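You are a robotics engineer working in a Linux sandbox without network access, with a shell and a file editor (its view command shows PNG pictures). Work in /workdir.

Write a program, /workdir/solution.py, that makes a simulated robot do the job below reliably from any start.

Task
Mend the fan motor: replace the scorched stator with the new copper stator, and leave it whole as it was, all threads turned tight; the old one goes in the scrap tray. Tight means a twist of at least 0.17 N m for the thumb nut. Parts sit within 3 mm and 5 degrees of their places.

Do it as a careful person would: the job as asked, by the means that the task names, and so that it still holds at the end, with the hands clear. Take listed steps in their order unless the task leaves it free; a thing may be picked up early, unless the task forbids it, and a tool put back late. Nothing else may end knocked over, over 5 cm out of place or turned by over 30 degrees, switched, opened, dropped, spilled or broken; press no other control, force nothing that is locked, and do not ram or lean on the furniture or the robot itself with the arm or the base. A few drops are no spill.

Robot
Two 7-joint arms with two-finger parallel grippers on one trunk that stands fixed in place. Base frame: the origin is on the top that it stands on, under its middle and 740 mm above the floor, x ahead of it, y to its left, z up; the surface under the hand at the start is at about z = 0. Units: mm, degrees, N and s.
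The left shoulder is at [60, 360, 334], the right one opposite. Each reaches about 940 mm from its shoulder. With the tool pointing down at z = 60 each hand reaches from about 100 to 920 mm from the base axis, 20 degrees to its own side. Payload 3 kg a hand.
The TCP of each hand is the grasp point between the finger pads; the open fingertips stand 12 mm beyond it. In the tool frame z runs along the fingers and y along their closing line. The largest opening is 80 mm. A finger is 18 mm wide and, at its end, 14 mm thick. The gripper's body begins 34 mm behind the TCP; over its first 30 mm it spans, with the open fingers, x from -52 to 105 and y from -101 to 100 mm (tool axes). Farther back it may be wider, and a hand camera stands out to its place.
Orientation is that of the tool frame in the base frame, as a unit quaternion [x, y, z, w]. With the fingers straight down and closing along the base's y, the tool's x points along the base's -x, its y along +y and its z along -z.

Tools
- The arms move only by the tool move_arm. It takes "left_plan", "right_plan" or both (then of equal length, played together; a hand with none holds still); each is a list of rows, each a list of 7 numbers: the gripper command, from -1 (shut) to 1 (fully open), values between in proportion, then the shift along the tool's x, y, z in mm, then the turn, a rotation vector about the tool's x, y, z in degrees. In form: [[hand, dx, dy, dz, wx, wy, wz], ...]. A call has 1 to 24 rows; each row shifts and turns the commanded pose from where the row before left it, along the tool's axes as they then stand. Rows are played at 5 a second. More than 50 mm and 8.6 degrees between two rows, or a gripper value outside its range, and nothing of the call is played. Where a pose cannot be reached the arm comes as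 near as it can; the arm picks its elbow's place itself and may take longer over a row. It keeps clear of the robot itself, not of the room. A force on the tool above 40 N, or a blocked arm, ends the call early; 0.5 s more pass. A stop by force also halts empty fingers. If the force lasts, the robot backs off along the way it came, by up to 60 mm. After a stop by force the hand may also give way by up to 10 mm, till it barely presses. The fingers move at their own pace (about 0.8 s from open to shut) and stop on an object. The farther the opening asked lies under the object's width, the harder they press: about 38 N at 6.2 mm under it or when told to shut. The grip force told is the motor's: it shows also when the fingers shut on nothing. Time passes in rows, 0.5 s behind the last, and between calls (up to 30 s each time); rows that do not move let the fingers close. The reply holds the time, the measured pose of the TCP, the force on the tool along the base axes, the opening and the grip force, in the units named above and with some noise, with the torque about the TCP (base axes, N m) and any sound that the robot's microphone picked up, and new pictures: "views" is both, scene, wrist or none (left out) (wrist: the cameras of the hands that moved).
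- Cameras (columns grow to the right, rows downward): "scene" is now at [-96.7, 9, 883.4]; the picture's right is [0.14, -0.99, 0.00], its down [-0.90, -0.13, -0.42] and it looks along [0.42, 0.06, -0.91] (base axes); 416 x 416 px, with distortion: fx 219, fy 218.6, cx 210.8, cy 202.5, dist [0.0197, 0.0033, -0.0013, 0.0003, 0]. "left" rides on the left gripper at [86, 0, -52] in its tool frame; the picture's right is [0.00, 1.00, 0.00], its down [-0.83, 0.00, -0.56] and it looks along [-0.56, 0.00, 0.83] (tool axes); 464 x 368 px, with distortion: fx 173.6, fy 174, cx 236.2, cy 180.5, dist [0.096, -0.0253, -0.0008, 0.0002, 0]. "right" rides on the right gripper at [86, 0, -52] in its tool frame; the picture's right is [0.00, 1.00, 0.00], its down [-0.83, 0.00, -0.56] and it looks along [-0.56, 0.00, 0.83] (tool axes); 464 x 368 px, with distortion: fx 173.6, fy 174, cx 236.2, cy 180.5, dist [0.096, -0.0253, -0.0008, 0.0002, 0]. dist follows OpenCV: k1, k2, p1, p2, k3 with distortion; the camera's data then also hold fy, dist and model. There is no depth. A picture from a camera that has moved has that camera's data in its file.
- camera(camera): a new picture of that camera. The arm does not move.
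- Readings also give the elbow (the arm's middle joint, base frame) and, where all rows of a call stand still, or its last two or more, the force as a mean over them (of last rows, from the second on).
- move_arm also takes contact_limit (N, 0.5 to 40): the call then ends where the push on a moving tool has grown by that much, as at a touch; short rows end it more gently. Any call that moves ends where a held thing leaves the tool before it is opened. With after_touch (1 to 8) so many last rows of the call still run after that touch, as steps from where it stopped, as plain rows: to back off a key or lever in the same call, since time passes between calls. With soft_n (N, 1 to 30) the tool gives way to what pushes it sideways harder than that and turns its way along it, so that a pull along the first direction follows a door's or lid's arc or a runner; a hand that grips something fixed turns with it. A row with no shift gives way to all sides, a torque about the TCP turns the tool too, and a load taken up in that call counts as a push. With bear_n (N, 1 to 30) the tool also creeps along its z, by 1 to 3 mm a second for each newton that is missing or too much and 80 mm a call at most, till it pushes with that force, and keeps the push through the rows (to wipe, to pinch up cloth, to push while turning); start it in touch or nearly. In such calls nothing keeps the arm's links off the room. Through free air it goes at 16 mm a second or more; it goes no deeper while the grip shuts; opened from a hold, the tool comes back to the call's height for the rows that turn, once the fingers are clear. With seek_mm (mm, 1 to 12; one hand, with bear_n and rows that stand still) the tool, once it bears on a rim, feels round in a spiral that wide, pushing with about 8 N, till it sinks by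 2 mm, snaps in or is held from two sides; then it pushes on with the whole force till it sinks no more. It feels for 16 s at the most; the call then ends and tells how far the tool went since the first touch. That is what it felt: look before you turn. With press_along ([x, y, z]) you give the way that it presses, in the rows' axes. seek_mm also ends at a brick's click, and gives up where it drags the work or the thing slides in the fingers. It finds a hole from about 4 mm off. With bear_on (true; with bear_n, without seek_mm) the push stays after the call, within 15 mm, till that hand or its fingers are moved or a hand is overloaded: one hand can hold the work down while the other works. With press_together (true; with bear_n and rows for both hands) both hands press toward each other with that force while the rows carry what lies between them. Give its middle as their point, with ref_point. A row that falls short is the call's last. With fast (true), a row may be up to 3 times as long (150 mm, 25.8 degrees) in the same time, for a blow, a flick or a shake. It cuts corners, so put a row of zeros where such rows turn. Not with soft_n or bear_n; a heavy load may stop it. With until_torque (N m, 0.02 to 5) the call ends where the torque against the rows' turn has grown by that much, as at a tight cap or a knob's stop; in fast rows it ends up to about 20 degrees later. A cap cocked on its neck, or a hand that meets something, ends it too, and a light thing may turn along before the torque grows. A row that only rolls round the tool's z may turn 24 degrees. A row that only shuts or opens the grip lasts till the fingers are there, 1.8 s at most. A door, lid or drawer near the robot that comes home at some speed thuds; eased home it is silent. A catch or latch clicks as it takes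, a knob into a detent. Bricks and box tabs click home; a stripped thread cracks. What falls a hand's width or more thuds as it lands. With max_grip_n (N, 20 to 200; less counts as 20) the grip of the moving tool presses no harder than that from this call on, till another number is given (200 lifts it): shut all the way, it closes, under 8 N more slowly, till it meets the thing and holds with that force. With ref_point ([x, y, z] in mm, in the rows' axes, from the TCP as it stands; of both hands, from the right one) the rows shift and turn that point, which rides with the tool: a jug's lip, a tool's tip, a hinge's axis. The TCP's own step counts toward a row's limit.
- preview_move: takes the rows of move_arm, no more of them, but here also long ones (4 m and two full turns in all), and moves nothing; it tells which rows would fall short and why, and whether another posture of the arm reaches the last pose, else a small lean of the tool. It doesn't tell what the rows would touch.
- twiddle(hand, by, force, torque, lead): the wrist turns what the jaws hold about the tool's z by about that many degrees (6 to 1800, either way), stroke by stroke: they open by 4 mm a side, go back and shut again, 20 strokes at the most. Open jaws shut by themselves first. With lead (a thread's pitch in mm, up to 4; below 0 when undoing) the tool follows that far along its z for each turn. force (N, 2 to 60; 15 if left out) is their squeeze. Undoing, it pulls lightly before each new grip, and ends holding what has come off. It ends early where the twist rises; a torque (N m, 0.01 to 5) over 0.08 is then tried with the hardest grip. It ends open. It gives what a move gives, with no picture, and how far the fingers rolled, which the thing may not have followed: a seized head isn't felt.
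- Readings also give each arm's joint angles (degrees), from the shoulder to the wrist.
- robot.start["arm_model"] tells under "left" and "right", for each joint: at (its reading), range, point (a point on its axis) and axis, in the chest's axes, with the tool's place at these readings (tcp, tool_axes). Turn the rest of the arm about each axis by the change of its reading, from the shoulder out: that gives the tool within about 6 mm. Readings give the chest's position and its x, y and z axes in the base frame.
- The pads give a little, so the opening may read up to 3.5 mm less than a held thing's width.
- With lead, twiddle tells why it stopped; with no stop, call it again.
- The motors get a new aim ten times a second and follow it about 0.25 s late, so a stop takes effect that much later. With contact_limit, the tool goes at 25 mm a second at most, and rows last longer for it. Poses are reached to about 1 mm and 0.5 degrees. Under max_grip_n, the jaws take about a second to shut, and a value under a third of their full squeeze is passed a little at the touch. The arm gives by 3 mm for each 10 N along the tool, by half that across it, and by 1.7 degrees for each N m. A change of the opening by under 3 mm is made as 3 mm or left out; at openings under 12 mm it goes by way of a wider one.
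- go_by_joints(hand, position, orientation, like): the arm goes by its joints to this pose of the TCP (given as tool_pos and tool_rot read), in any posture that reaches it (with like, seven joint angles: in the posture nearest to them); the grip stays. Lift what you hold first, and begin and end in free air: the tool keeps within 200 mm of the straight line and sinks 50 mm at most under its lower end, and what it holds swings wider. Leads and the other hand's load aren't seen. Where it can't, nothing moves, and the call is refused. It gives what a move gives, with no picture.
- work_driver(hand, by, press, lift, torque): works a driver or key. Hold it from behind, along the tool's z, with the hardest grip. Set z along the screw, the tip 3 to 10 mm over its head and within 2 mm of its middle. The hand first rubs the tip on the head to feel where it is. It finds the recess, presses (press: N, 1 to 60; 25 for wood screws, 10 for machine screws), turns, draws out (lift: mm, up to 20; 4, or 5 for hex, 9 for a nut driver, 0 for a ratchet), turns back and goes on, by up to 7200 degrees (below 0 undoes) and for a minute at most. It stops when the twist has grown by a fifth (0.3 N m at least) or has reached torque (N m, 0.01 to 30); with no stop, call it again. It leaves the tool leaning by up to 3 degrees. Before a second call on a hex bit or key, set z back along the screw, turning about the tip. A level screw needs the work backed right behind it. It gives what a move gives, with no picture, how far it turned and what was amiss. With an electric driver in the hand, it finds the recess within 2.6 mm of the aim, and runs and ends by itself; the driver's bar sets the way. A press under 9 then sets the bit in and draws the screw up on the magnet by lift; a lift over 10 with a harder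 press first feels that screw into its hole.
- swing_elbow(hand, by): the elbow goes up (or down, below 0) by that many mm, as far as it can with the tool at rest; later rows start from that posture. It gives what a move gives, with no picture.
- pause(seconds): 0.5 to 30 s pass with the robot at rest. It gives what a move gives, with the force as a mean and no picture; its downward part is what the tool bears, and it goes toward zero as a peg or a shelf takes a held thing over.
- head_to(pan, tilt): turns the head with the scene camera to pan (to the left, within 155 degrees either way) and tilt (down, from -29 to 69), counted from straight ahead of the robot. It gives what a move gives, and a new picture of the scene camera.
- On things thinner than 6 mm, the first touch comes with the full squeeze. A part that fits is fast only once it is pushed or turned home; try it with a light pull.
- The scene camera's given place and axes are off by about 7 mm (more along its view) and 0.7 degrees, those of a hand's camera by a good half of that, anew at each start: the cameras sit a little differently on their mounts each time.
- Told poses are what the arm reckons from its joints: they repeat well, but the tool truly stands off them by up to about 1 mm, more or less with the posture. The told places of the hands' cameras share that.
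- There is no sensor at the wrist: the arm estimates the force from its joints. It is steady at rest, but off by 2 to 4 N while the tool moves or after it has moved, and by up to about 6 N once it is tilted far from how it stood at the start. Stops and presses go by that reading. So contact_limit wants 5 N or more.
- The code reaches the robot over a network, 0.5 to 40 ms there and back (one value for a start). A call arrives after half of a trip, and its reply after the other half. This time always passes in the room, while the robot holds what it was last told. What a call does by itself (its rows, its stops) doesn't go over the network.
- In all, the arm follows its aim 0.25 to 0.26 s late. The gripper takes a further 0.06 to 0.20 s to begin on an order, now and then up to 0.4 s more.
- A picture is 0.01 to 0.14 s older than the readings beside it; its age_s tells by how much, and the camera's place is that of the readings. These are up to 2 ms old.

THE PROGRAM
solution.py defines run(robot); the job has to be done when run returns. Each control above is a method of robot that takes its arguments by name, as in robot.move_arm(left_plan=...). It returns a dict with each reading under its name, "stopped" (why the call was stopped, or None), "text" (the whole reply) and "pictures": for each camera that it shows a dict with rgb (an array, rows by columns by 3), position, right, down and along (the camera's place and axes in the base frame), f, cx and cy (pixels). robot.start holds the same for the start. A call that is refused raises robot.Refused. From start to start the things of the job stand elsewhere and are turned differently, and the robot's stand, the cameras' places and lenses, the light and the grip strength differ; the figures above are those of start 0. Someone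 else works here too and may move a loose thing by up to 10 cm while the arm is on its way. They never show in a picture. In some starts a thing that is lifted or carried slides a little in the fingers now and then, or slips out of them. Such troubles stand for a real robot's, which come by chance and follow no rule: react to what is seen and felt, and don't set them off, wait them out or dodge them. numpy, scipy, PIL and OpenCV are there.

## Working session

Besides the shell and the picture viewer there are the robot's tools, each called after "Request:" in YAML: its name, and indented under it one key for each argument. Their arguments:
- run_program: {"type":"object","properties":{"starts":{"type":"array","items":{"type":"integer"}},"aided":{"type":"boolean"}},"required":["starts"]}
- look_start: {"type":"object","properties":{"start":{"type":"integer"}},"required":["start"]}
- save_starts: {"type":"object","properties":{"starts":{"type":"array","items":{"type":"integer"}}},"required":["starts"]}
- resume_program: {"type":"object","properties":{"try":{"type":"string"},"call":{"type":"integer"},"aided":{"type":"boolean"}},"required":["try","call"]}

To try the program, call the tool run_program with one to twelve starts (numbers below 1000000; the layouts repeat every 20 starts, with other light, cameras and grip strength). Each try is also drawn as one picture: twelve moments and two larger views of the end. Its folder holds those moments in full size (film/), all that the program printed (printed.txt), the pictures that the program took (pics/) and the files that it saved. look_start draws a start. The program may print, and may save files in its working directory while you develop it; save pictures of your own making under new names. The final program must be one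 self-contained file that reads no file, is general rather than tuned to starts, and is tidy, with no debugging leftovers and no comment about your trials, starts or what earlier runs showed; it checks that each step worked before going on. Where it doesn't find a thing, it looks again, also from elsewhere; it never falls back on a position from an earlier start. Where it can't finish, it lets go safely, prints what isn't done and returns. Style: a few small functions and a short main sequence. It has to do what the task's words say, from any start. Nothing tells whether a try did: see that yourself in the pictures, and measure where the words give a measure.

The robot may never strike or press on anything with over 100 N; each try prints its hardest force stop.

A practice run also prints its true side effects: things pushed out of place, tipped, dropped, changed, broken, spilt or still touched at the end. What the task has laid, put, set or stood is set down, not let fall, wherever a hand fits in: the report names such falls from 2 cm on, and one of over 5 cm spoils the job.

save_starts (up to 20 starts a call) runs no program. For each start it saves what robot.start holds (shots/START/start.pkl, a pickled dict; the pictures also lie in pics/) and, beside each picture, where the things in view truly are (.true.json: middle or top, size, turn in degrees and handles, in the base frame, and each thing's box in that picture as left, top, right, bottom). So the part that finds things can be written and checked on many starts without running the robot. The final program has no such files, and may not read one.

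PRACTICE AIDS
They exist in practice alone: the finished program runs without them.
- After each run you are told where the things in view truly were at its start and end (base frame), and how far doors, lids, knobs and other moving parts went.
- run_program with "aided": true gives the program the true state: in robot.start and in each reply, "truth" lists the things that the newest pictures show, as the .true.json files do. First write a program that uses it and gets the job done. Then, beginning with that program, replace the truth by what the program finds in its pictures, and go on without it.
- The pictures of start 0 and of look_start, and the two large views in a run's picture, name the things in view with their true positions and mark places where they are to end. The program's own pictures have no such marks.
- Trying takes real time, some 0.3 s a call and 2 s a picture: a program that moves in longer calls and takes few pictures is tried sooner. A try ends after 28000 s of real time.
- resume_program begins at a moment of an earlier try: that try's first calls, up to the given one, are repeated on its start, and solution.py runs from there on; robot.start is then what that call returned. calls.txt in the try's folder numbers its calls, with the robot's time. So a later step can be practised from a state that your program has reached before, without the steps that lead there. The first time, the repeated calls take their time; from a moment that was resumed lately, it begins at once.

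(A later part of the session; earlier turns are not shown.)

```bash
cd /workdir; ls; wc -l src/*.py; cat src/c_hand.py
```

```text
__pycache__
build.sh
dev
pics
runs
shots
solution.py
src
src_v023
src_v028
src_v030
src_v032
src_v034
start0
truth.txt
  246 src/a_shapes.py
  326 src/b_vision.py
  181 src/c_hand.py
  377 src/d_bench.py
  514 src/e_job.py
 1644 total


# ------------------------------------------------------------------ the hands

TURN_OVER = np.diag([-1.0, 1.0, -1.0, 1.0])  # from a hand's frame to the robot's tool frame, and back
PALM = (Prism(62, 202, 15, 34, 110), Prism(24, 70, 2, 44, 110, 40), Prism(76, 50, 3, 34, 80, -67))
WRIST = (disc(100, 110, 165), disc(240, 165, 260))
PALM_ROW = 318  # from this row on, a hand's picture shows its own body
NEAREST, FARTHEST = 295.0, 810.0  # where an upright hand works well, counted from its shoulder
ACROSS = 200.0  # and how near it may come to the other shoulder
SPANS = np.array([217.0, 712.0])  # from the shoulder to the wrist, with the elbow folded and stretched
WRIST_OFFSET = (88.0, 127.0)  # the place of an upright hand, outwards and upwards, if its wrist were at the shoulder
ROLL = 145.0  # how far a wrist may roll to either side
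LEAN = 62.0  # and how far a hand may lean
TOUCH = 7.0


def fingers(opening):
    half = round(opening / 2)
    return tuple(prism for side in (-1, 1) for prism in (Prism(18, 15, 1, -12, 6, 0, side * (half + 7.5)),
                                                         Prism(22, 28, 1, 6, 34, 0, side * (half + 19))))


def leans(stances):
    return np.abs(np.array(stances)[..., 4:]).max() > 12


def kinship(stances, other):
    return np.exp(-norm((stances - other) / (60, 60, 300, 30, 15, 15), axis=-1) ** 2)


def body(stances):
    """The hand behind its fingers; with the wrist, if it leans in any of the stances."""
    return PALM + WRIST if leans(stances) else PALM


def ground_gap(pose, opening):
    """How far a hand can sink till its fingers touch the table or its body comes close to it."""
    return min(skin(shape, 9.0).dot(pose[2, :3]).min() + pose[2, 3] - margin
               for shape, margin in ((fingers(opening), 0), (PALM + WRIST, 5)))


class Hand:
    """One arm: where it is, what it holds, and its plain moves."""

    def __init__(self, robot, side):
        self.robot, self.side, self.sign = robot, side, 1 if side == "left" else -1
        self.shoulder = np.array([60.0, 360.0 * self.sign])
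        self.mount, self.calibrated, self.barred = np.eye(4), False, []
        self.riders, self.hold, self.seen = [], None, None
        self.read(robot.start)
        self.aim, self.jaws = self.stance, 80.0

    def read(self, reply):
        self.joints, self.opening = reply[self.side + "_joint angles"], reply[self.side + "_opening"]
        self.torque = reply[self.side + "_wrist_torque"][2]
        axes = Rotation.from_quat(reply[self.side + "_tool_rot"]).as_matrix()
        self.pose = rigid(reply[self.side + "_tool_pos"], axes) @ TURN_OVER
        self.stance = as_stance(self.pose, self.bearing(self.pose[:3, 3]) + self.sign * self.joints[6])
        return reply

    @property
    def twist(self):
        """How far the arm is from its plain posture, in which it moves and feels best."""
        return max(abs(self.joints[2]), abs(self.joints[4]))

    def bearing(self, place):
        return np.degrees(np.arctan2(place[1] - self.shoulder[1], place[0] - self.shoulder[0]))

    def easy_yaw(self, place):
        """The yaw at which the wrist is in the middle of its range."""
        return self.bearing(place) - 45 * self.sign

    def ease(self, places):
        """How far places lie inside the hand's working range (below 0: outside)."""
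        distance = norm(places[..., :2] - self.shoulder, axis=-1)
        across = norm(places[..., :2] - self.shoulder * (1, -1), axis=-1)
        return np.min([distance - NEAREST, FARTHEST - distance, across - ACROSS], axis=0)

    def within_reach(self, stance):
        """An upright stance is shifted to or from the shoulder if the elbow cannot fold or stretch enough for it."""
        out, up = stance[:2] - self.shoulder, stance[2] - WRIST_OFFSET[1]
        distance = np.clip(norm(out), *WRIST_OFFSET[0] + np.sqrt(np.maximum(SPANS ** 2 - up ** 2, 0)))
        return stance if leans(stance) else np.r_[self.shoulder + out * distance / norm(out), stance[2:]]

    def doubt(self, stances):
        """How much stances are like those that the arm has failed to reach."""
        return sum(kinship(stances, other) for other in self.barred)

    def reaches(self, stance):
        """Whether the arm, once above a stance and turned to its yaw, can get down into it."""
        if norm(self.within_reach(stance) - stance) > 0.5:
            return False
        above = np.r_[stance[:2], max(self.aim[2], 150.0), stance[3], 0, 0]
        poses = [frame(*s) @ TURN_OVER for s in (self.aim, (self.aim + above) / 2, above, raised(stance, 50), stance)]
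        plan = [[self.jaws / 40 - 1, *as_step(inv(before) @ after).tolist()] for before, after in zip(poses, poses[1:])]
        text = self.robot.preview_move(**{self.side + "_plan": plan})["text"]
        any_posture = "(row 1" in text or "(row 2" in text or not leans(stance)
        return "4 (row" not in text or (any_posture and "another posture" in text)

    def skin(self, opening, stances):
        """Points all over the hand and its load."""
        held = [apply(part.local, skin(part.kind.shape)) for part in self.riders]
        return np.vstack([skin(body(stances), 9.0), skin(fingers(opening), 5.0), *held])

    def play(self, rows, aim, **options):
        """Plays rows that end at aim, and makes sure that what was held is still there."""
        plan = [[self.jaws / 40 - 1, *map(float, row)] for row in rows]
        reply = self.read(self.robot.move_arm(**{self.side + "_plan": plan}, **options))
        if reply["stopped"] or "bear_n" in options or np.abs(self.stance - aim).max() > 5:
            self.aim = self.stance
        else:  # the arm sticks a little about its aim, so a reading in free air counts only in part
            self.aim = aim + 0.25 * (self.stance - aim) * bool(self.jaws or self.riders)
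        for part in self.riders:
            if self.jaws == 0 and self.opening < self.hold.width - 4.5:
                part.lose()
                self.grip(min(self.hold.width + 16.0, 80.0))
                self.go(raised(self.aim, 35), step=12.0)
                raise Setback(f"the {part.name} slipped out of the fingers")
        return reply

    def go(self, *stances, step=45.0, **options):
        """Goes straight from stance to stance; tells whether a touch or twist that was asked for ended it."""
        path = [self.aim]
        for stance in stances:
            change = stance - path[-1]
            only_rolls = norm(change[:3]) < 3 and np.abs(change[4:]).max() < 1
            count = int(max(norm(change[:3]) / step, norm(change[3:]) / (24 if only_rolls else 8))) + 1
            path += list(np.linspace(path[-1], stance, count + 1)[1:])
        path[1:] = map(self.within_reach, path[1:])
        poses = [frame(*stance) @ TURN_OVER for stance in path]
        rows = [as_step(inv(before) @ after) for before, after in zip(poses, poses[1:])]
        for first in range(0, len(rows), 24):
            stopped = self.play(rows[first:first + 24], path[min(first + 24, len(rows))], **options)["stopped"]
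            if stopped and ("contact_limit" in options or "until_torque" in options):
                return True
            if stopped:
                self.barred.append(path[-1])
                self.go(path[max(np.argmin(norm(path - self.aim, axis=1)) - 2, 0)], contact_limit=30)
                raise Setback(f"the {self.side} hand was stopped: {stopped}")
        if np.abs(self.stance - path[-1]).max() > 5 and "bear_n" not in options:
            self.barred.append(path[-1])
            raise OutOfReach(f"the {self.side} hand fell short of {path[-1].round()}")
        return False

    def feel(self, stance, step=2.0):
        """Goes gently towards a stance; tells whether something is in the way, felt twice over."""
        return all(self.go(stance, step=step, contact_limit=TOUCH) for _ in range(2))

    def grip(self, opening, **options):
        if opening != self.jaws:
            self.jaws = opening
            self.play([np.zeros(6)], self.aim, **options)

    def view(self):
        """A new picture of the hand's camera, with the hand's own parts masked."""
        view = View(self.play([np.zeros(6)], self.aim, views="wrist")["pictures"][self.side], self.mount)
        view.free[PALM_ROW:] = 0
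        view.hide(fingers(self.opening), self.pose, 1)
        return view

    def plain_posture(self, stance):
        """The joint angles for an upright stance with the elbow straight above the forearm."""
        out, up = np.subtract((norm(stance[:2] - self.shoulder), stance[2]), WRIST_OFFSET)
        upper, fore, span = 326.6, 392.8, np.clip(np.hypot(out, up), *SPANS)
        lean = np.degrees(np.arctan2(out, up) - np.arccos((upper ** 2 + span ** 2 - fore ** 2) / (2 * upper * span)))
        bend = np.degrees(np.arccos((span ** 2 - upper ** 2 - fore ** 2) / (2 * upper * fore)))
        bearing = self.bearing(stance)
        return np.array([-self.sign * bearing, lean - 14.6, 0, bend + 26.7, 0, 167.9 - lean - bend,
                         self.sign * (stance[3] - bearing)])

    def swing(self, stance, shoulder=0.0):
        """Goes to a stance high in free air: by the joints into the plain posture, or with the shoulder turned."""
        orientation = Rotation.from_matrix((frame(*stance) @ TURN_OVER)[:3, :3]).as_quat().tolist()
        like = self.plain_posture(stance) + (shoulder, 0, -shoulder, 0, 0, 0, 0)
        try:
            self.read(self.robot.go_by_joints(hand=self.side, position=stance[:3].tolist(), orientation=orientation,
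                                              like=like.tolist()))
            self.aim = self.stance
        except self.robot.Refused:
            self.go(stance)
```

```bash
cd /workdir; cat src/d_bench.py
```

```text
# ------------------------------------------------------------------ the bench: what is where, and the ways round it

MIDDLE = np.array([270.0, 0.0])
MAST = (disc(116, 0, 55), Prism(152, 60, 8, 0, 110), Prism(112, 52, 15, 0, 460, -46))  # it turns with the head
SHOULDERS = (disc(200, 0, 460, 60, 360), disc(200, 0, 460, 60, -360))
BOUNDS = (Prism(70, 1400, 1, 0, 460, 685), Prism(800, 40, 1, 0, 460, 330, 680))  # the hands keep this side of the walls
TALL = 450.0  # a hand cannot pass over what is taller, and is parked when it is higher
CRUISE = 150.0  # at this height an empty hand passes over all the parts
ALOFT = 190.0  # and at this one also over a tall part that has got caught on the motor
HEAD_POSES = ((0, 65), (35, 62), (-35, 62), (15, 52), (-15, 52))
SEEN = 0.33  # the least agreement of edges at which a thing counts as seen
SURE = {"grey": 0.3, "copper": 0.35, "black": 0.4, "brass": 0.5}  # and the least likeness for a part that was lost


class Bench:
    def __init__(self, robot):
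        self.robot, self.hands = robot, [Hand(robot, "right"), Hand(robot, "left")]
        self.leaflet, self.tray = Thing("leaflet", LEAFLET), Thing("scrap tray", TRAY)
        self.motor, self.block = Thing("motor", BASE), Thing("rotor block", BLOCK)
        self.new = Thing("new stator", STATOR)
        self.old = Thing("scorched stator", SCORCHED, self.motor, frame(z=27))
        self.rotor = Thing("rotor", ROTOR, self.motor, frame(z=18))
        self.collar = Thing("collar", COLLAR, self.rotor, frame(z=59))
        self.bracket = Thing("bracket", BRACKET, self.motor, frame(z=58.3))
        self.nuts = [Thing("thumb nut", NUT, self.motor, frame(x, 0, NUT_SEAT)) for x in STUDS]
        self.parts = [self.new, self.old, self.rotor, self.collar, self.bracket, *self.nuts]
        self.things = [self.leaflet, self.tray, self.motor, self.block, *self.parts]
        self.clutter, self.pan, self.pushed, self.home = np.zeros((0, 3)), 0, {}, None

    @property
    def hand(self):
        """The hand that does the work at the motor."""
        return self.hands[0]

    def other(self, hand):
        return self.hands[hand is self.hand]

    def hand_for(self, place, margin=0):
        return self.hands[int(self.hand.ease(place) < min(margin, self.hands[1].ease(place)))]

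    def seats(self, part):
        """The hosts, and the places on them, into which a part fits."""
        return {ROTOR.shape: [(self.motor, frame(z=18)), (self.block, frame(z=2))],
                COLLAR.shape: [(self.rotor, frame(z=z)) for z in range(59, 102, 3)],
                STATOR.shape: [(self.motor, frame(z=27))], BRACKET.shape: [(self.motor, frame(z=58.5))],
                NUT.shape: [(self.motor, frame(x, 0, z)) for x in STUDS for z in np.linspace(NUT_SEAT, NUT_FREE, 4)],
                }.get(part.kind.shape, [])

    def standing(self, but=None):
        return [thing for thing in self.things if not (thing.host or thing.lost or thing is but)]

    def clouds(self, but=None):
        """Points all over the things and the robot's own body, each lot with how well its place is known."""
        return [(self.clutter, 1.0), (apply(frame(yaw=self.pan), skin(MAST)), 8.0), (skin(SHOULDERS + BOUNDS), 8.0),
                *((thing.skin(), 1.5 if thing is self.motor else 1.0) for thing in self.standing(but))]

    def heights(self, margin=0, but=None):
        """How high all that reaches over the table's cells, widened by a margin."""
        return np.max([cv2.dilate(relief(points), kernel(margin / trust)) for points, trust in self.clouds(but)], axis=0)

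    def view(self, hand, thing):
        """A hand's picture in which all that may stand before a thing is masked."""
        view = hand.view()
        for other in self.standing(thing) + hand.riders:
            if other is not thing and norm(other.pose[:2, 3] - view.eye[:2]) < norm(thing.pose[:2, 3] - view.eye[:2]):
                view.hide_thing(other)
            elif other is not thing and other in hand.riders:
                view.hide_thing(other)
        return view


def least_height(heights, points, stance):
    """How high a hand must be over the place of a stance, and whether something too tall is in its way there."""
    placed = apply(frame(*stance), points)
    below = heights[cells(placed)]
    return stance[2] + 11 + (below * (below < TALL) - placed[:, 2]).max(), below.max() >= TALL


def clearances(bench, hand, stances, opening, but):
    """How much room a hand has to all sides at each of the stances, and on its last way there."""
    points = np.vstack([np.c_[points, np.full(len(points), trust)] for points, trust in bench.clouds(but)])
    points = points[norm(points[:, :3] - np.mean(stances, axis=0)[:3], axis=1) < 330]
    room = []
    for stance in stances:
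        shape = [prism._replace(z1=prism.z1 + 25) for prism in fingers(opening) + body(stance)]
        local = apply(inv(frame(*stance)), points[:, :3])
        near = (local[:, 2] > -45) & (norm(local[:, :2], axis=1) < np.minimum(100 + 8 * np.abs(local[:, 2] + 10), 150))
        room.append(np.min(gaps(shape, local[near]) * points[near, 3], initial=36))
    return np.maximum(room, 0)


def choose(bench, hand, poses, opening, but, costs=0):
    """Of the hand's poses that would do, the index and stance of the one with most room and least turning."""
    stances = np.array([as_stance(pose, hand.easy_yaw(pose[:3, 3])) for pose in poses])
    rolls = np.array([abs(stance[3] - hand.easy_yaw(stance)) for stance in stances])
    room = clearances(bench, hand, stances, opening, but)
    merit = -120 / (room + 1) - costs - 0.02 * np.abs(stances[:, 3] - hand.aim[3]) - 0.1 * np.maximum(rolls - 90, 0)
    merit[(room < 2.5) | (rolls > ROLL)] = -np.inf
    merit += 0.3 * np.minimum(hand.ease(stances) - 15, 0) - 60 * hand.doubt(stances)
    for _ in range(min(np.isfinite(merit).sum(), 60)):
        best = np.argmax(merit)
        if hand.reaches(stances[best]):
            return best, stances[best]
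        merit -= 30 * kinship(stances, stances[best])
        merit[best] = -np.inf
    raise OutOfReach(f"the {hand.side} hand has no room at {stances[0, :2].round()}")


def ready(hand):
    return np.r_[MIDDLE, 400.0, hand.easy_yaw(MIDDLE), 0, 0]


def ways(start, goal, slant):
    """Straight and bent ways between two stances, in short steps, that turn the hand evenly, late or early."""
    middle, round_about = (start + goal)[:3] / 2, [90 * frame(yaw=slant + yaw)[:3, 0] for yaw in range(0, 360, 45)]
    places = [middle + (bend, 0, 0) for bend in (0, 70, 140)]
    if norm((goal - start)[:2]) > 50:
        places += [end[:3] + offset for end in (start, goal) for offset in round_about]
    for place in places:
        for share in (0.5, 0, 1) if np.abs(goal - start)[3:].max() > 20 else (0.5,):
            corner = np.r_[place, start[3:] + share * (goal - start)[3:]]
            legs = [np.linspace(a, b, 2 + int(max(norm((b - a)[:2]) / 14, np.abs(b - a)[3:].max() / 7)))
                    for a, b in ((start, corner), (corner, goal))]
            yield np.vstack([legs[0], legs[1][1:]])


def glide(bench, hand, goal):
    """Goes to a stance, keeping as low as the things on the way allow."""
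    heights, points = np.maximum(bench.heights(12), 10), hand.skin(hand.jaws or hand.opening, [hand.aim, goal])
    floor, options = max(min(hand.aim[2], goal[2]), 0 if hand.riders else CRUISE), []
    for way in ways(hand.aim, goal, as_stance(bench.motor.pose)[3]):
        least, blocked = np.array([least_height(heights, points, stance) for stance in way]).T
        way[:, 2] = maximum_filter1d(np.maximum(least, floor), 3)
        cramped = hand.ease(way).min() < min(hand.ease(way[[0, -1]]).min(), 0) - 5
        options.append((len(way) + (way[:, 2] - floor).sum() / 20 + 100 * cramped + 200 * blocked.sum(), way))
    way = min(options, key=lambda option: option[0])[1]
    if way[0, 2] > hand.aim[2] + 2:
        hand.go(way[0], step=20.0)
    hand.go(*way[1:], goal, step=25.0)


def unwind(bench, hand):
    """Brings an arm back into its plain posture, high over the things and well away from the other arm."""
    place = next(place for place in np.linspace(hand.aim[:2], MIDDLE, 9)
                 if norm(place - bench.other(hand).shoulder) > ACROSS + 60)
    above = hand.within_reach(np.r_[place, max(hand.aim[2], 220.0), hand.aim[3], 0, 0])
    with suppress(OutOfReach):
        glide(bench, hand, above)
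    with suppress(OutOfReach):
        hand.swing(above)


def travel(bench, hand, goal):
    if hand.twist > 42:
        unwind(bench, hand)
    glide(bench, hand, goal)
    if hand.twist > (55 if hand.riders else 25) and not leans(goal):
        unwind(bench, hand)
        glide(bench, hand, goal)


def stand_back(hand):
    """Swings a raised hand up and out to its own side, with the shoulder's narrow side towards the work."""
    place = np.array([468.0, 469.0 * hand.sign, 744.0])
    hand.swing(np.r_[place, hand.easy_yaw(place), 0, 0], shoulder=75.0)


def park(bench, hand):
    if hand.aim[2] < TALL:
        travel(bench, hand, ready(hand))
        stand_back(hand)


def free_spots(bench, radius, hands):
    """Places on the table, with room all round, that the hands reach; the best first."""
    heights = bench.heights()
    low, high = (CELL * cv2.distanceTransform(np.uint8(heights < top), cv2.DIST_L2, 5) for top in (1, 45))
    ease = np.min([hand.ease(TABLE) for hand in hands], axis=0)
    merit = (3 * np.minimum(low - radius, 40) + 1.5 * np.minimum(high, 120)
             + np.minimum(6 * ease, np.minimum(ease / 2 + 20, 70))
             - 0.25 * norm(TABLE[..., :2] - bench.motor.pose[:2, 3], axis=-1))
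    merit[(TABLE[..., 0] < 90) | (TABLE[..., 0] > 500)] = -np.inf
    for _ in range(6):
        place = TABLE[np.unravel_index(merit.argmax(), merit.shape)]
        yield frame(*place)
        merit[norm(TABLE - place, axis=-1) < 90] = -np.inf


# ------------------------------------------------------------------ finding things

def head_view(bench, pan, tilt):
    bench.pan = pan
    return View(bench.robot.head_to(pan=pan, tilt=tilt)["pictures"]["scene"])


def face_away(bench):
    """Turns the head so that the plate at the mast's foot points away from the motor."""
    head_view(bench, -45 if bench.motor.pose[1, 3] > 0 else 45, 62)


def pick_out(view, thing, near, others=()):
    """Looks for a thing anywhere in a picture; tells whether it was seen."""
    for other in others:
        view.hide_thing(other, 0)
    pose = detect(view, thing, near)
    if pose is not None:
        thing.local = pose
    return pose is not None


def survey(bench):
    """Finds the things on the table with the head's camera, and notes what else stands there."""
    for hand in bench.hands:
        hand.go(np.r_[hand.aim[:2], max(hand.aim[2], 400.0), hand.aim[3:]])
        stand_back(hand)
    missing = bench.standing()
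    for pan, tilt in HEAD_POSES:
        view = head_view(bench, pan, tilt)
        for thing in bench.standing():
            if thing in missing and pick_out(view, thing, MIDDLE):
                missing.remove(thing)
            if thing not in missing:
                view.hide_thing(thing)
        if not missing:
            clutter = cv2.morphologyEx(view.from_above(view.colours[..., 1] > 0.35, 20.0), cv2.MORPH_OPEN, kernel(4))
            bench.clutter = np.vstack([TABLE[clutter > 0] + (0, 0, z) for z in (10, 25, 40)])
            bench.hands.sort(key=lambda hand: -min(hand.ease(t.pose[:3, 3]) for t in (bench.motor, bench.block)))
            return face_away(bench)
    raise Setback("I do not see the " + " or the ".join(thing.name for thing in missing))


def spot(view, thing, slack=STANDING):
    """Looks for a thing where it was and then round there; tells whether it was seen."""
    found = []
    for reach, spread in ((6, 2), (40, 1600 / thing.radius)):
        guess = search(view, thing, thing.grounded(thing.pose), (reach, reach, 0), min(spread, thing.kind.period / 2))
        found.append(refine([view], thing, guess, slack))
        if found[-1][1] > 0.5 and norm((found[-1][0] - thing.pose)[:2, 3]) < 4:
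            break
    pose, fit = max(found, key=lambda entry: entry[1])
    if fit > SEEN:
        thing.local = pose
    return fit > SEEN


def overlooks(bench, hand, place, wishes):
    """Those stances above a place (a roll from the easy yaw, and a shift in the hand's frame) that have room."""
    stances = [as_stance(frame(*place, hand.easy_yaw(place) + roll) @ frame(*shift), hand.easy_yaw(place))
               for roll, *shift in wishes]
    room = clearances(bench, hand, stances, hand.opening, None)
    return [stance for stance, margin in zip(stances, room) if margin >= 20 and hand.ease(stance) > -20]


def vantages(bench, hand, place, count):
    """Stances from which a hand's camera sees a place: one from right above, the others from all round."""
    wishes, chosen = list(product(range(-120, 121, 30), (-20, 50), (-60, 0, 60), (0,))), []
    height = ALOFT if bench.rotor.lost or bench.bracket.lost else np.clip(place[2] + 85, CRUISE, ALOFT)
    stances = overlooks(bench, hand, np.r_[place[:2], height], wishes)
    eyes = np.array([(frame(*stance) @ frame(-86))[:2, 3] - place[:2] for stance in stances])
    for _ in range(min(count, len(stances))):
        apart = np.min([norm(eyes - eyes[k], axis=1) for k in chosen], axis=0) if chosen else 0
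        chosen.append(np.argmax(apart - 0.7 * norm(eyes, axis=1) - 200 * hand.doubt(np.array(stances))))
    return sorted((stances[k] for k in set(chosen)), key=lambda stance: stance[3])


def tour(bench, hand, stances):
    """Brings a hand to one stance after the other, or as near as it gets."""
    for stance in stances:
        with suppress(OutOfReach):
            travel(bench, hand, stance)
        yield stance


def calibrate(bench, hand):
    """Learns how a hand's camera truly sits, from pictures of one thing taken from several sides."""
    wishes = ((-120, 0, 0, 50), (-60, 0, -50, 70), (0, 60, 0, 45), (60, 0, 50, 70), (120, 0, 0, 50))
    rounds = {thing: overlooks(bench, hand, np.r_[thing.middle[:2], max(thing.skin()[:, 2].max(), 90.0)], wishes)
              for thing in (bench.motor, bench.block, bench.tray)}
    thing, views, sightings = max(rounds, key=lambda thing: min(len(rounds[thing]), 4)), [], []
    for _ in tour(bench, hand, rounds[thing]):
        view = bench.view(hand, thing)
        if spot(view, thing, LOOSE):
            views.append(view)
            sightings.append(view.sighting(thing, thing.pose, 1.2))
            thing.local = thing.grounded(frame(*as_stance(thing.pose)[:4]))
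    if len(views) < 3:
        raise Setback(f"the {hand.side} hand's camera does not show the {thing.name} well")
    for _ in range(2):
        start = thing.grounded(thing.pose)
        thing.local, step = solve(sightings, start, frame(*start[:3, 3]), STANDING, MOUNT)
        hand.mount = hand.mount @ nudge(step)
        for view in views:
            view.mount = hand.mount
        sightings = [view.sighting(thing, refine([view], thing, thing.pose, LOOSE)[0], 1.2) for view in views]
    hand.calibrated = True


def hunt(bench, hand, thing):
    """Looks for a big thing that is not where it was: from above with the hand, then with the head."""
    near, others = thing.pose[:2, 3], bench.standing(thing)
    for _ in tour(bench, hand, vantages(bench, hand, np.r_[near, 90.0], 3)):
        if pick_out(hand.view(), thing, near, others + hand.riders):
            return
    park(bench, hand)
    found = any(pick_out(head_view(bench, *pose), thing, near, others) for pose in HEAD_POSES)
    face_away(bench)
    hand.swing(ready(hand))
    if not found:
        raise Setback(f"I do not find the {thing.name}")


def look_at(bench, hand, thing):
    """Looks at a thing from where the hand is; tells whether it is still about where it was taken to be."""
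    before = thing.pose
    if not spot(bench.view(hand, thing), thing):
        hand.feel(raised(hand.aim, 20), step=5.0)
        if thing in bench.parts:
            thing.lose()
            raise Setback(f"the {thing.name} is not where it was")
        hunt(bench, hand, thing)
        return False
    change = as_step(inv(before) @ thing.pose)
    return norm(change[:3]) < 6 and norm(change[3:]) < 5


def inspect(bench, hand, thing, height=0.0):
    for _ in tour(bench, hand, vantages(bench, hand, np.r_[thing.middle[:2], height], 1)):
        look_at(bench, hand, thing)


def employ(bench, hand):
    """Gets the other hand out of the way; a hand that is new to the work first has a close look at its things."""
    park(bench, bench.other(hand))
    if hand.aim[2] > TALL:
        hand.swing(ready(hand))
    if not hand.calibrated:
        calibrate(bench, hand)
        for thing in (bench.motor, bench.block, bench.new, bench.tray):
            if thing in bench.standing() and bench.hand_for(thing.middle) is hand:
                inspect(bench, hand, thing, thing.skin()[:, 2].max() - 30)
    return hand


def look_round(bench, place, sought):
    """Pictures of a place from several sides, with all that is known accounted for."""
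    hand, views = employ(bench, bench.hand_for(place, 60)), []
    hand.grip(80.0)
    for _ in tour(bench, hand, vantages(bench, hand, place, 4)):
        views.append(hand.view())
        views[-1].account_for(bench.standing(), sought)
    return views


def find(bench, part):
    """Looks for a lost part, first about its last place and then all over the table, and closely where it may be."""
    last, seats = part.middle, bench.seats(part)
    places = sorted(product((110, 280, 450), range(-340, 341, 170), (20,)), key=lambda place: norm(last - place))
    likely = [bench.rotor.middle] * (part is bench.collar) + [last, bench.motor.middle + (0, 0, 50)]
    for place in np.array(likely + places):
        views, host, local, surety = [], None, None, -1.0
        for spread in (70, 25):
            if not views or norm((part.middle - place)[:2]) > 30:
                views += look_round(bench, part.middle if views else place, part)
            if len(views) > 1:
                near = (place if local is None else part.middle)[:2]
                host, local, fit = locate(views, part, cv2.erode(bench.heights(), np.ones((2, 2))), near, spread, seats)
                part.local = host.pose @ local if host else local
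                surety = fit - (0.3 if host else SURE[part.kind.colour])
            if surety < -0.08:
                break
        if surety > 0:
            part.lost = False
            return part.rest_on(host, local)
    part.local = frame(*last)
    raise Setback(f"I do not find the {part.name}")
```

```bash
cd /workdir; cat src/e_job.py
```

```text
# ------------------------------------------------------------------ taking and putting

HELD = (0.15, 0.15, 5, 0.1, 4, 0.1)  # how far a held part may slide in the fingers
TRIES = 8


def turns(period):
    return [frame(yaw=yaw) for yaw in range(0, 360, period or 15)]


def hover(bench, hand, stance, opening, least):
    """The stance above the given one at which the hand and its load are clear of all that stands below."""
    clear = least_height(bench.heights(12), hand.skin(opening, stance), stance)[0]
    return raised(stance, max(least, clear - stance[2]))


def approach(bench, hand, part, grips, opening, but):
    """Brings the open fingers round a part in one of the grips, following it if it has been moved."""
    for _ in range(TRIES):
        index, stance = choose(bench, hand, [part.pose @ grip for grip in grips], opening, but)
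        hand.grip(opening)
        travel(bench, hand, hover(bench, hand, stance, opening, 50))
        if not look_at(bench, hand, part.root):
            continue
        stance = as_stance(part.pose @ grips[index], stance[3])
        hand.go(raised(stance, 35))
        blocked = hand.feel(stance, step=4.0)
        if look_at(bench, hand, part.root) and not blocked:
            hand.go(as_stance(part.pose @ grips[index], stance[3]))
            return
        hand.feel(raised(hand.aim, 30), step=5.0)
    raise Setback(f"I cannot get at the {part.name}")


def seen_in_hand(view, hand, part):
    """A part's pose between the fingers, in the hand's frame, as a picture shows it, and how well that fits."""
    pose, fit = refine([view], part, search(view, part, part.pose, (0, 0, 14), 0), HELD, hand.pose)
    return inv(hand.pose) @ pose, fit


def shut_on(hand, part, grip, leeway=3.5):
    """Shuts the fingers, and makes sure that they have met the part."""
    opening = hand.jaws
    hand.grip(0, max_grip_n=200)
    if abs(hand.opening - grip.width) > leeway:
        hand.grip(opening)
        part.lose()
        raise Setback(f"the fingers did not close on the {part.name}")
    hand.hold = grip if abs(hand.opening - grip.width) <= 3.5 else grip._replace(width=hand.opening)


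def take_hold(hand, part):
    """Notes that the shut fingers hold a part, which they have squared up, and how it looks there."""
    local = inv(hand.hold.pose)
    local[::2, 3] = (inv(hand.pose) @ part.pose)[::2, 3]
    part.rest_on(hand, local)
    hand.seen = seen_in_hand(hand.view(), hand, part)[0]


def check_hold(hand, part):
    """Takes account of it if a part has slid in the fingers."""
    view, points = hand.view(), skin(part.kind.shape)
    seen, fit = seen_in_hand(view, hand, part)
    if (fit > max(SEEN, view.fit(part, hand.pose @ hand.seen) + 0.1)
            and np.abs(apply(seen, points) - apply(hand.seen, points)).max() > 1.2):
        part.local, hand.seen = seen @ inv(hand.seen) @ part.local, seen


def usual_grips(bench, part):
    period = 180 if part.host is bench.motor and part.kind.period else part.kind.period
    return [turn @ part.kind.grip.pose for turn in turns(period)], min(part.kind.grip.width + 22.0, 80.0)


def take(bench, hand, part):
    approach(bench, employ(bench, hand), part, *usual_grips(bench, part), part.root)
    shut_on(hand, part, part.kind.grip)
    take_hold(hand, part)
    lift_out(bench, hand)


def lift_out(bench, hand):
    hand.go(hover(bench, hand, hand.aim, hand.opening, 10), step=8.0)


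def line_up(bench, hand, part, host, seats):
    """Holds a part right above one of its seats on a host; returns that seat and the hand's stance there."""
    def stance_at(seat):
        return (host.pose if host else np.eye(4)) @ seat @ inv(part.local)

    for _ in range(TRIES):
        index, stance = choose(bench, hand, [stance_at(seat) for seat in seats], hand.opening + 12, host)
        lookout = as_stance(frame(*stance) @ frame(35 * bool(host)), stance[3])
        if clearances(bench, hand, [raised(lookout, 40)], hand.opening, host)[0] < 8:
            lookout = stance
        lookout[2] = max(hover(bench, hand, place, hand.opening, 15)[2] for place in (lookout, stance))
        travel(bench, hand, lookout)
        if not host or look_at(bench, hand, host):
            if hand.hold is part.kind.grip:
                check_hold(hand, part)
            stance = as_stance(stance_at(seats[index]), stance[3])
            hand.go(np.r_[stance[:2], hand.aim[2], stance[3:]], hover(bench, hand, stance, hand.opening, 15), step=12.0)
            return seats[index], stance
    raise Setback(f"I cannot bring the {part.name} to its place")


def lower(hand, stance, seek):
    """Lowers a held part till it stands, feeling for its hole if it stops short; tells whether it is down."""
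    hand.feel(raised(stance, -5))
    if seek and hand.stance[2] > stance[2] + 1.8:
        hand.play([np.zeros(6)] * 4, hand.aim, bear_n=10, seek_mm=4)
        hand.feel(np.r_[hand.aim[:2], stance[2] - 5, hand.aim[3:]])
    return hand.stance[2] < stance[2] + (1.8 if seek else 14)


def put(bench, hand, part, host, seats):
    for _ in range(2):
        seat, stance = line_up(bench, hand, part, host, seats)
        if lower(hand, stance, host in (bench.motor, bench.block)):
            break
        lift_out(bench, hand)
    else:
        raise Setback(f"the {part.name} does not go into its place")
    part.rest_on(host, seat)
    hand.grip(min(hand.hold.width + 12.0, 80.0))
    hand.go(hover(bench, hand, hand.aim, hand.opening, 45), step=15.0)
    if hand.hold is part.kind.grip:
        look_at(bench, hand, part.root)
    else:
        part.lose()


def best_rest(part, local, width):
    """The most upright pose in which a hand that holds a part like this can put it on the table, if any."""
    for tilt in sorted(range(-180, 181, 3), key=abs):
        pitch = wrap(tilt - np.degrees(np.arctan2(local[0, 2], local[2, 2])))
        if abs(pitch) < LEAN and np.abs(np.subtract(part.kind.tilts, abs(tilt))).min() <= part.kind.sway:
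            rest = frame(pitch=pitch) @ local
            rest = part.grounded(frame(*-apply(rest, middle_of(part.kind.shape))) @ rest)
            gap = ground_gap(rest @ inv(local), width)
            if gap >= -0.15 * part.kind.sway:
                return frame(z=max(-gap, 0)) @ rest
    return None


def set_aside(bench, hand, part, hands):
    rest = best_rest(part, part.local, hand.hold.width)
    if rest is None:
        raise Setback(f"I cannot put the {part.name} down as I hold it")
    for place in free_spots(bench, part.radius + 40 * (hand.hold is not part.kind.grip), hands):
        with suppress(OutOfReach):
            put(bench, hand, part, None, [place @ turn @ rest for turn in turns(0)])
        if part.host is not hand:
            return
    raise Setback(f"I find no place for the {part.name}")


def fetch(bench, hand, part):
    """Gets a part into a hand, by way of the other hand and the table if it lies out of reach."""
    other = bench.other(hand)
    if astray(bench, part):
        if bench.bracket.host is bench.motor and norm((part.middle - bench.motor.middle)[:2]) < 110:
            budge(bench, lambda pose: gaps(BASE.shape, apply(inv(pose), part.middle)))
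        part.lose()
        raise Setback(f"I cannot get at the {part.name}")
    if part.host is not hand:
        if hand.ease(part.middle) < min(0, other.ease(part.middle)):
            take(bench, other, part)
            set_aside(bench, other, part, bench.hands)
        take(bench, hand, part)


def set_down(bench, hand):
    """Leaves a hand empty and open."""
    for part in list(hand.riders):
        if hand.hold is ROTOR.grip and not bench.block.riders:
            put(bench, hand, part, bench.block, [frame(z=2) @ turn for turn in turns(0)])
        else:
            set_aside(bench, hand, part, [hand])
    hand.grip(hand.jaws or min(hand.opening + 12.0, 80.0))


def shift(bench, hand, thing, place, yaws):
    """Takes hold of a big thing, from one of several sides, and draws it over the table to another place."""
    grip, opening = thing.kind.grip, min(thing.kind.grip.width + 16.0, 80.0)
    approach(bench, employ(bench, hand), thing, [frame(yaw=yaw) @ grip.pose for yaw in yaws], opening, thing)
    shut_on(hand, thing, grip)
    goal = as_stance(place @ inv(thing.pose) @ hand.pose, hand.aim[3])
    hand.go(raised(hand.aim, 6), raised(goal, 6), goal, step=3.0)
    thing.local = place
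    hand.grip(opening)
    hand.go(raised(hand.aim, 45), step=15.0)
    look_at(bench, hand, thing)


def budge(bench, merit):
    """Shifts the motor, by its bracket, to that free place near its first one which has most merit."""
    motor, base, heights = bench.motor, skin(BASE.shape), bench.heights(10, bench.motor)
    home = bench.home = motor.pose if bench.home is None else bench.home
    places = [frame(*38 * way[:3, 0]) @ spun(home, yaw) for yaw in (0, -12, 12) for way in turns(30)]
    place = max(places, key=lambda pose: merit(pose) - heights[cells(apply(pose, base))].max()
                + min(bench.hand.ease(pose[:3, 3]), 0) - abs(as_stance(inv(home) @ pose)[3]))
    shift(bench, bench.hand, motor, place, [yaw for yaw in range(0, 360, 15) if abs(wrap(yaw, 180)) < 65])


# ------------------------------------------------------------------ when a part has fallen

SHIFTS = ((0, 0), (0, 5), (0, 8), (-4, 5), (4, 5), (-4, 8), (4, 8), (-7, 8), (7, 8))  # from a pinch to the hand


def odd_grips(part):
    """All grips on a part as it lies: each with the hand's pose, and a cost for how upright it can then be put down."""
    points = apply(inv(part.pose), part.skin())
    for pinch, lean, shift in product(part.kind.pinches, range(0, 360, 5), SHIFTS):
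        grip = Grip(pinch.pose @ frame(pitch=lean) @ frame(shift[0], 0, shift[1]), pinch.width)
        poses = [pose for pose in part.pose @ np.array(turns(part.kind.period)) @ grip.pose
                 if tilt_of(pose) < LEAN and abs(pose[2, 1]) < 0.65 and ground_gap(pose, grip.width + 14) > 1]
        hand = PALM + fingers(grip.width + 6) + fingers(grip.width + 14)
        if poses and gaps(hand, apply(inv(grip.pose), points)).min() > 2:
            rest = best_rest(part, inv(grip.pose), grip.width)
            for pose in poses * (rest is not None):
                leaning = max(tilt_of(pose), tilt_of(rest @ grip.pose))
                yield grip, pose, tilt_of(rest) + 0.2 * leaning + 0.3 * norm(shift) + 30 * abs(pose[2, 1])


def best_grip(bench, hand, part):
    """The cost, grip and stance that suit a part best as it lies, if there is room for any."""
    options, choices = list(odd_grips(part)), []
    for width in {grip.width for grip, _, _ in options}:
        grips, poses, costs = zip(*(option for option in options if option[0].width == width))
        with suppress(Setback):
            index, stance = choose(bench, hand, poses, width + 14, part, np.array(costs))
            choices.append((costs[index], grips[index], stance))
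    return min(choices, key=lambda choice: choice[0], default=None)


def turn_up(bench, part):
    """Picks a part up as it lies and puts it in a free place, upright or nearer to it; tells whether it could."""
    hand, small, pose = employ(bench, bench.hand_for(part.middle)), part.kind in (NUT, COLLAR), part.pose
    choice = best_grip(bench, hand, part)
    if small and not choice:  # to get it out of a corner, any pinch will do
        part.local = frame(*part.middle[:2], part.skin()[:, 2].min())
        choice = best_grip(bench, hand, part)
    if not choice:
        part.local = pose
        return False
    cost, grip, stance = choice
    if cost > 60:  # it will not stand yet, so it is to be put down facing another way
        hand.barred.append(stance)
    before = as_stance(frame(*stance) @ frame(z=25), stance[3])
    hand.grip(grip.width + 14.0)
    travel(bench, hand, hover(bench, hand, before, hand.opening, 10))
    if hand.feel(before, step=4.0) or hand.feel(stance, step=3.0):
        hand.barred.append(stance)
        hand.feel(as_stance(hand.pose @ frame(z=25), stance[3]), step=4.0)
        part.lose()
        raise Setback(f"something is in the way at the {part.name}")
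    hand.go(stance)
    shut_on(hand, part, grip, 11 if small else 3.5)
    take_hold(hand, part)
    lift_out(bench, hand)
    if part is bench.rotor and cost < 60 and hand.ease(bench.block.middle) > 0:
        put(bench, hand, part, bench.block, [frame(z=2) @ turn for turn in turns(0)])
    else:
        set_aside(bench, hand, part, [hand])
    return True


def astray(bench, part):
    """Whether a part lies neither in a seat nor upright on the table with room for the usual grip."""
    if part.host:
        return False
    hand, (grips, opening) = bench.hand_for(part.middle), usual_grips(bench, part)
    return (tilt_of(part.pose) > 5 or part.pose[2, 3] > 2.5
            or clearances(bench, hand, [as_stance(part.pose @ grip) for grip in grips], opening, part).max() < 6)


def check_pushed(bench, place):
    """Looks whether a fall has pushed the big things near it, and notes where those belong that went far."""
    for thing in (bench.motor, bench.block, bench.tray):
        if norm((thing.middle - place)[:2]) < thing.radius + 100 and not thing.lost:
            before = thing.pose
            inspect(bench, employ(bench, bench.hand_for(thing.middle)), thing, place[2])
            change = as_stance(inv(before) @ thing.pose)
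            if thing is not bench.motor and (norm(change[:2]) > 30 or abs(wrap(change[3], 90)) > 18):
                bench.pushed.setdefault(thing, before)


def tidy(bench):
    """Finds what is lost, stands up the fallen parts that a hand gets at, and puts back what they pushed away."""
    for _ in range(TRIES):
        for thing in bench.things:
            if thing.lost:
                find(bench, thing)
        fallen = sorted((part for part in bench.parts if astray(bench, part)), key=lambda part: -part.middle[2])
        if not any(turn_up(bench, part) for part in fallen):
            break
    for thing in [thing for thing in bench.pushed if not thing.riders]:
        home = bench.pushed.pop(thing)
        home = spun(home, 90 * round(as_stance(inv(home) @ thing.pose)[3] / 90))
        shift(bench, bench.hand_for(thing.middle), thing, home, range(0, 360, 90))


def recover(bench):
    """Frees the hands after a setback, and looks what a fall may have done."""
    for hand in sorted(bench.hands, key=lambda hand: hand.aim[2]):
        set_down(bench, hand)
        park(bench, hand)
    for thing in [thing for thing in bench.things if thing.lost][:1]:
        check_pushed(bench, thing.middle)


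def persist(step, bench, *arguments):
    """Tries a step again after a setback, unless there have been too many or the same keeps coming."""
    setbacks = []
    while True:
        try:
            if setbacks:
                recover(bench)
            tidy(bench)
            return step(bench, *arguments)
        except Setback as setback:
            setbacks.append(str(setback))
            if len(setbacks) == 2 * TRIES or setbacks.count(str(setback)) == TRIES / 2:
                raise
            print(f"Trying again: {setback}.")


# ------------------------------------------------------------------ the steps with the loose parts

def make_room(bench):
    """Moves the motor a little if it stands too near the robot's body for the hand to get at its parts."""
    hand = employ(bench, bench.hand)

    def room(pose):
        stances = [as_stance(pose @ turn @ bench.old.local @ STATOR.grip.pose) for turn in turns(180)]
        return clearances(bench, hand, stances, 80.0, bench.motor).max()

    if room(bench.motor.pose) < 30:
        budge(bench, lambda pose: room(pose) + hand.ease(pose[:3, 3]))


def stow(bench, part):
    fetch(bench, bench.hand, part)
    set_aside(bench, bench.hand, part, [bench.hand])


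def fit(bench, part, host, height, period):
    fetch(bench, bench.hand, part)
    put(bench, bench.hand, part, host, [frame(z=height) @ turn for turn in turns(period)])


def scrap(bench, part):
    hand = bench.hand_for(bench.tray.middle)
    fetch(bench, hand, part)
    put(bench, hand, part, bench.tray, [frame(z=4) @ turn for turn in turns(0)])


def fit_collar(bench):
    """Slides the collar on to the rotor's shaft, if it has come off."""
    if bench.collar.host is not bench.rotor:
        fit(bench, bench.collar, bench.motor, 85.0, 180)
    bench.collar.rest_on(bench.rotor, frame(z=59))


# ------------------------------------------------------------------ the thumb nuts

PITCH = 1.0
NUT_CLEAR = 34.0
RESISTS = 0.22  # N m; somewhat more than a tight nut has to hold
MOST_TURNING = 360 * ((NUT_FREE - NUT_SEAT) / PITCH + 3)


def stroke_range(bench, hand, nut_pose):
    """The lowest and highest yaw of the longest free roll of a hand on a nut."""
    place = (nut_pose @ NUT.grip.pose)[:3, 3]
    yaws = hand.easy_yaw(place) + np.arange(-ROLL + 5, ROLL - 4, 5)
    free = clearances(bench, hand, [np.r_[place, yaw, 0, 0] for yaw in yaws], NUT_CLEAR, bench.motor) >= 8
    runs = np.flatnonzero(np.diff(np.r_[0, free, 0])).reshape(-1, 2) - (0, 1)
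    if not len(runs) or np.ptp(runs, axis=1).max() < 6:
        raise Setback("there is no room to turn the nut")
    low, high = yaws[runs[np.ptp(runs, axis=1).argmax()]]
    spare = max(0, high - low - 235) / 2
    return low + spare, high - spare


def reach_nut(bench, nut, end):
    """Brings the open fingers round a nut on its stud, at one end of their stroke; returns both ends."""
    ends = stroke_range(bench, employ(bench, bench.hand), nut.pose)
    grip = frame(yaw=ends[end] - as_stance(nut.pose)[3]) @ NUT.grip.pose
    approach(bench, bench.hand, nut, [grip], NUT_CLEAR, bench.motor)
    return ends


def turn_nut(hand, nut, yaw, **options):
    """Turns a gripped nut along its thread, towards a yaw of the hand."""
    before = hand.aim[3]
    hand.go(hand.aim + (0, 0, PITCH * (yaw - before) / 360, yaw - before, 0, 0), **options)
    height = np.clip(nut.local[2, 3] + PITCH * (hand.stance[3] - before) / 360, NUT_SEAT, NUT_FREE)
    nut.local = frame(*nut.local[:2, 3], height)


def stroke(hand, nut, start, end):
    """Grips a nut anew and turns it, though only a little way against resistance; returns how far."""
    aim, last_bit = np.r_[(nut.pose @ NUT.grip.pose)[:3, 3], start, 0, 0], 10 * np.sign(end - start)
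    hand.grip(NUT_CLEAR)
    hand.go(aim)
    shut_on(hand, nut, NUT.grip)
    pulled = hand.stance - aim
    turn_nut(hand, nut, end - last_bit, until_torque=RESISTS)
    turn_nut(hand, nut, hand.aim[3] + last_bit)
    # The nut draws the hand to where its stud truly is.
    nut.root.local = frame(*0.35 * (pulled + hand.stance - aim)[:2]) @ nut.root.local
    return abs(hand.stance[3] - start)


def unscrew(bench, nut):
    hand, turned = bench.hand, 0.0
    low, high = reach_nut(bench, nut, 0)
    while turned < MOST_TURNING:
        turned += max(stroke(hand, nut, low, high), 25)
        if nut.local[2, 3] >= NUT_FREE and not hand.go(raised(hand.aim, 5), step=1.5, contact_limit=TOUCH):
            nut.rest_on(None, hand.pose @ inv(NUT.grip.pose))
            take_hold(hand, nut)
            return lift_out(bench, hand)
    hand.grip(NUT_CLEAR)
    raise Setback("the thumb nut does not come off")


def take_off(bench, nut):
    if nut.host is bench.motor:
        unscrew(bench, nut)
    stow(bench, nut)


def start_thread(bench, nut):
    taken = [other.local[0, 3] for other in bench.nuts if other.host is bench.motor]
    hand, tip = bench.hand, frame(next(x for x in STUDS if x not in taken), 0, NUT_FREE)
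    fetch(bench, hand, nut)
    low, high = stroke_range(bench, hand, bench.motor.pose @ tip)
    stance = line_up(bench, hand, nut, bench.motor, [tip @ frame(yaw=high - as_stance(bench.motor.pose)[3])])[1]
    if not lower(hand, stance, False):
        lift_out(bench, hand)
        raise Setback("the thumb nut does not sit on its stud")
    nut.rest_on(bench.motor, tip)
    turn_nut(hand, nut, low, bear_n=4)
    hand.grip(NUT_CLEAR)
    hand.go(raised(hand.aim, 30), step=15.0)


def tighten(bench, nut):
    """Turns a nut down till it has resisted hard in several strokes in a row; tells whether it has."""
    hand, turned, signs = bench.hand, 0.0, 0
    low, high = reach_nut(bench, nut, 1)
    while turned < MOST_TURNING and signs < 3:
        went = stroke(hand, nut, high, high - 18 if signs else low)
        turned, loaded = turned + max(went, 25), hand.torque
        hand.grip(NUT_CLEAR)
        signs = signs + 2 if loaded - hand.torque > RESISTS else signs + 1 if went < 15 else 0
    return signs >= 3


def screw_on(bench, nut):
    hand = bench.hand
    if nut.host is not bench.motor:
        start_thread(bench, nut)
    tight = tighten(bench, nut)
    spot(bench.view(hand, bench.motor), bench.motor)
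    height = (inv(bench.motor.pose) @ hand.pose @ seen_in_hand(hand.view(), hand, nut)[0])[2, 3]
    hand.go(raised(hand.aim, 40), step=15.0)
    if height > NUT_SEAT + 3:
        unscrew(bench, nut)
        raise Setback("the thumb nut has not run down its thread")
    if not tight:
        raise Setback("the thumb nut does not get tight")


# ------------------------------------------------------------------ the job

def stand_down(bench, hand):
    """Sets down what a hand still holds, in a free place or else where it is, and parks the hand."""
    with suppress(Setback):
        set_down(bench, hand)
    with suppress(Setback):
        for part in list(hand.riders):
            hand.feel(raised(hand.aim, -part.skin()[:, 2].min()))
            part.lose()
            set_down(bench, hand)
        park(bench, hand)


def run(robot):
    bench = Bench(robot)
    motor, nuts = bench.motor, bench.nuts
    steps = [("make room at the motor", make_room),
             *(("take a thumb nut off", take_off, nut) for nut in nuts),
             ("take the bracket off", stow, bench.bracket),
             ("stand the rotor in its block", fit, bench.rotor, bench.block, 2.0, 0),
             ("scrap the scorched stator", scrap, bench.old),
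             ("fit the new stator", fit, bench.new, motor, 27.0, 180),
             ("fit the rotor", fit, bench.rotor, motor, 18.0, 0),
             ("fit the collar", fit_collar),
             ("fit the bracket", fit, bench.bracket, motor, 58.8, 180),
             *(("screw a thumb nut on tight", screw_on, nut) for nut in nuts)]
    try:
        survey(bench)
        while steps:
            persist(steps[0][1], bench, *steps[0][2:])
            del steps[0]
    except Setback as setback:
        print(f"Giving up: {setback}. Not done: {'; '.join(step[0] for step in steps)}.")
    for hand in sorted(bench.hands, key=lambda hand: hand.aim[2]):
        stand_down(bench, hand)
```

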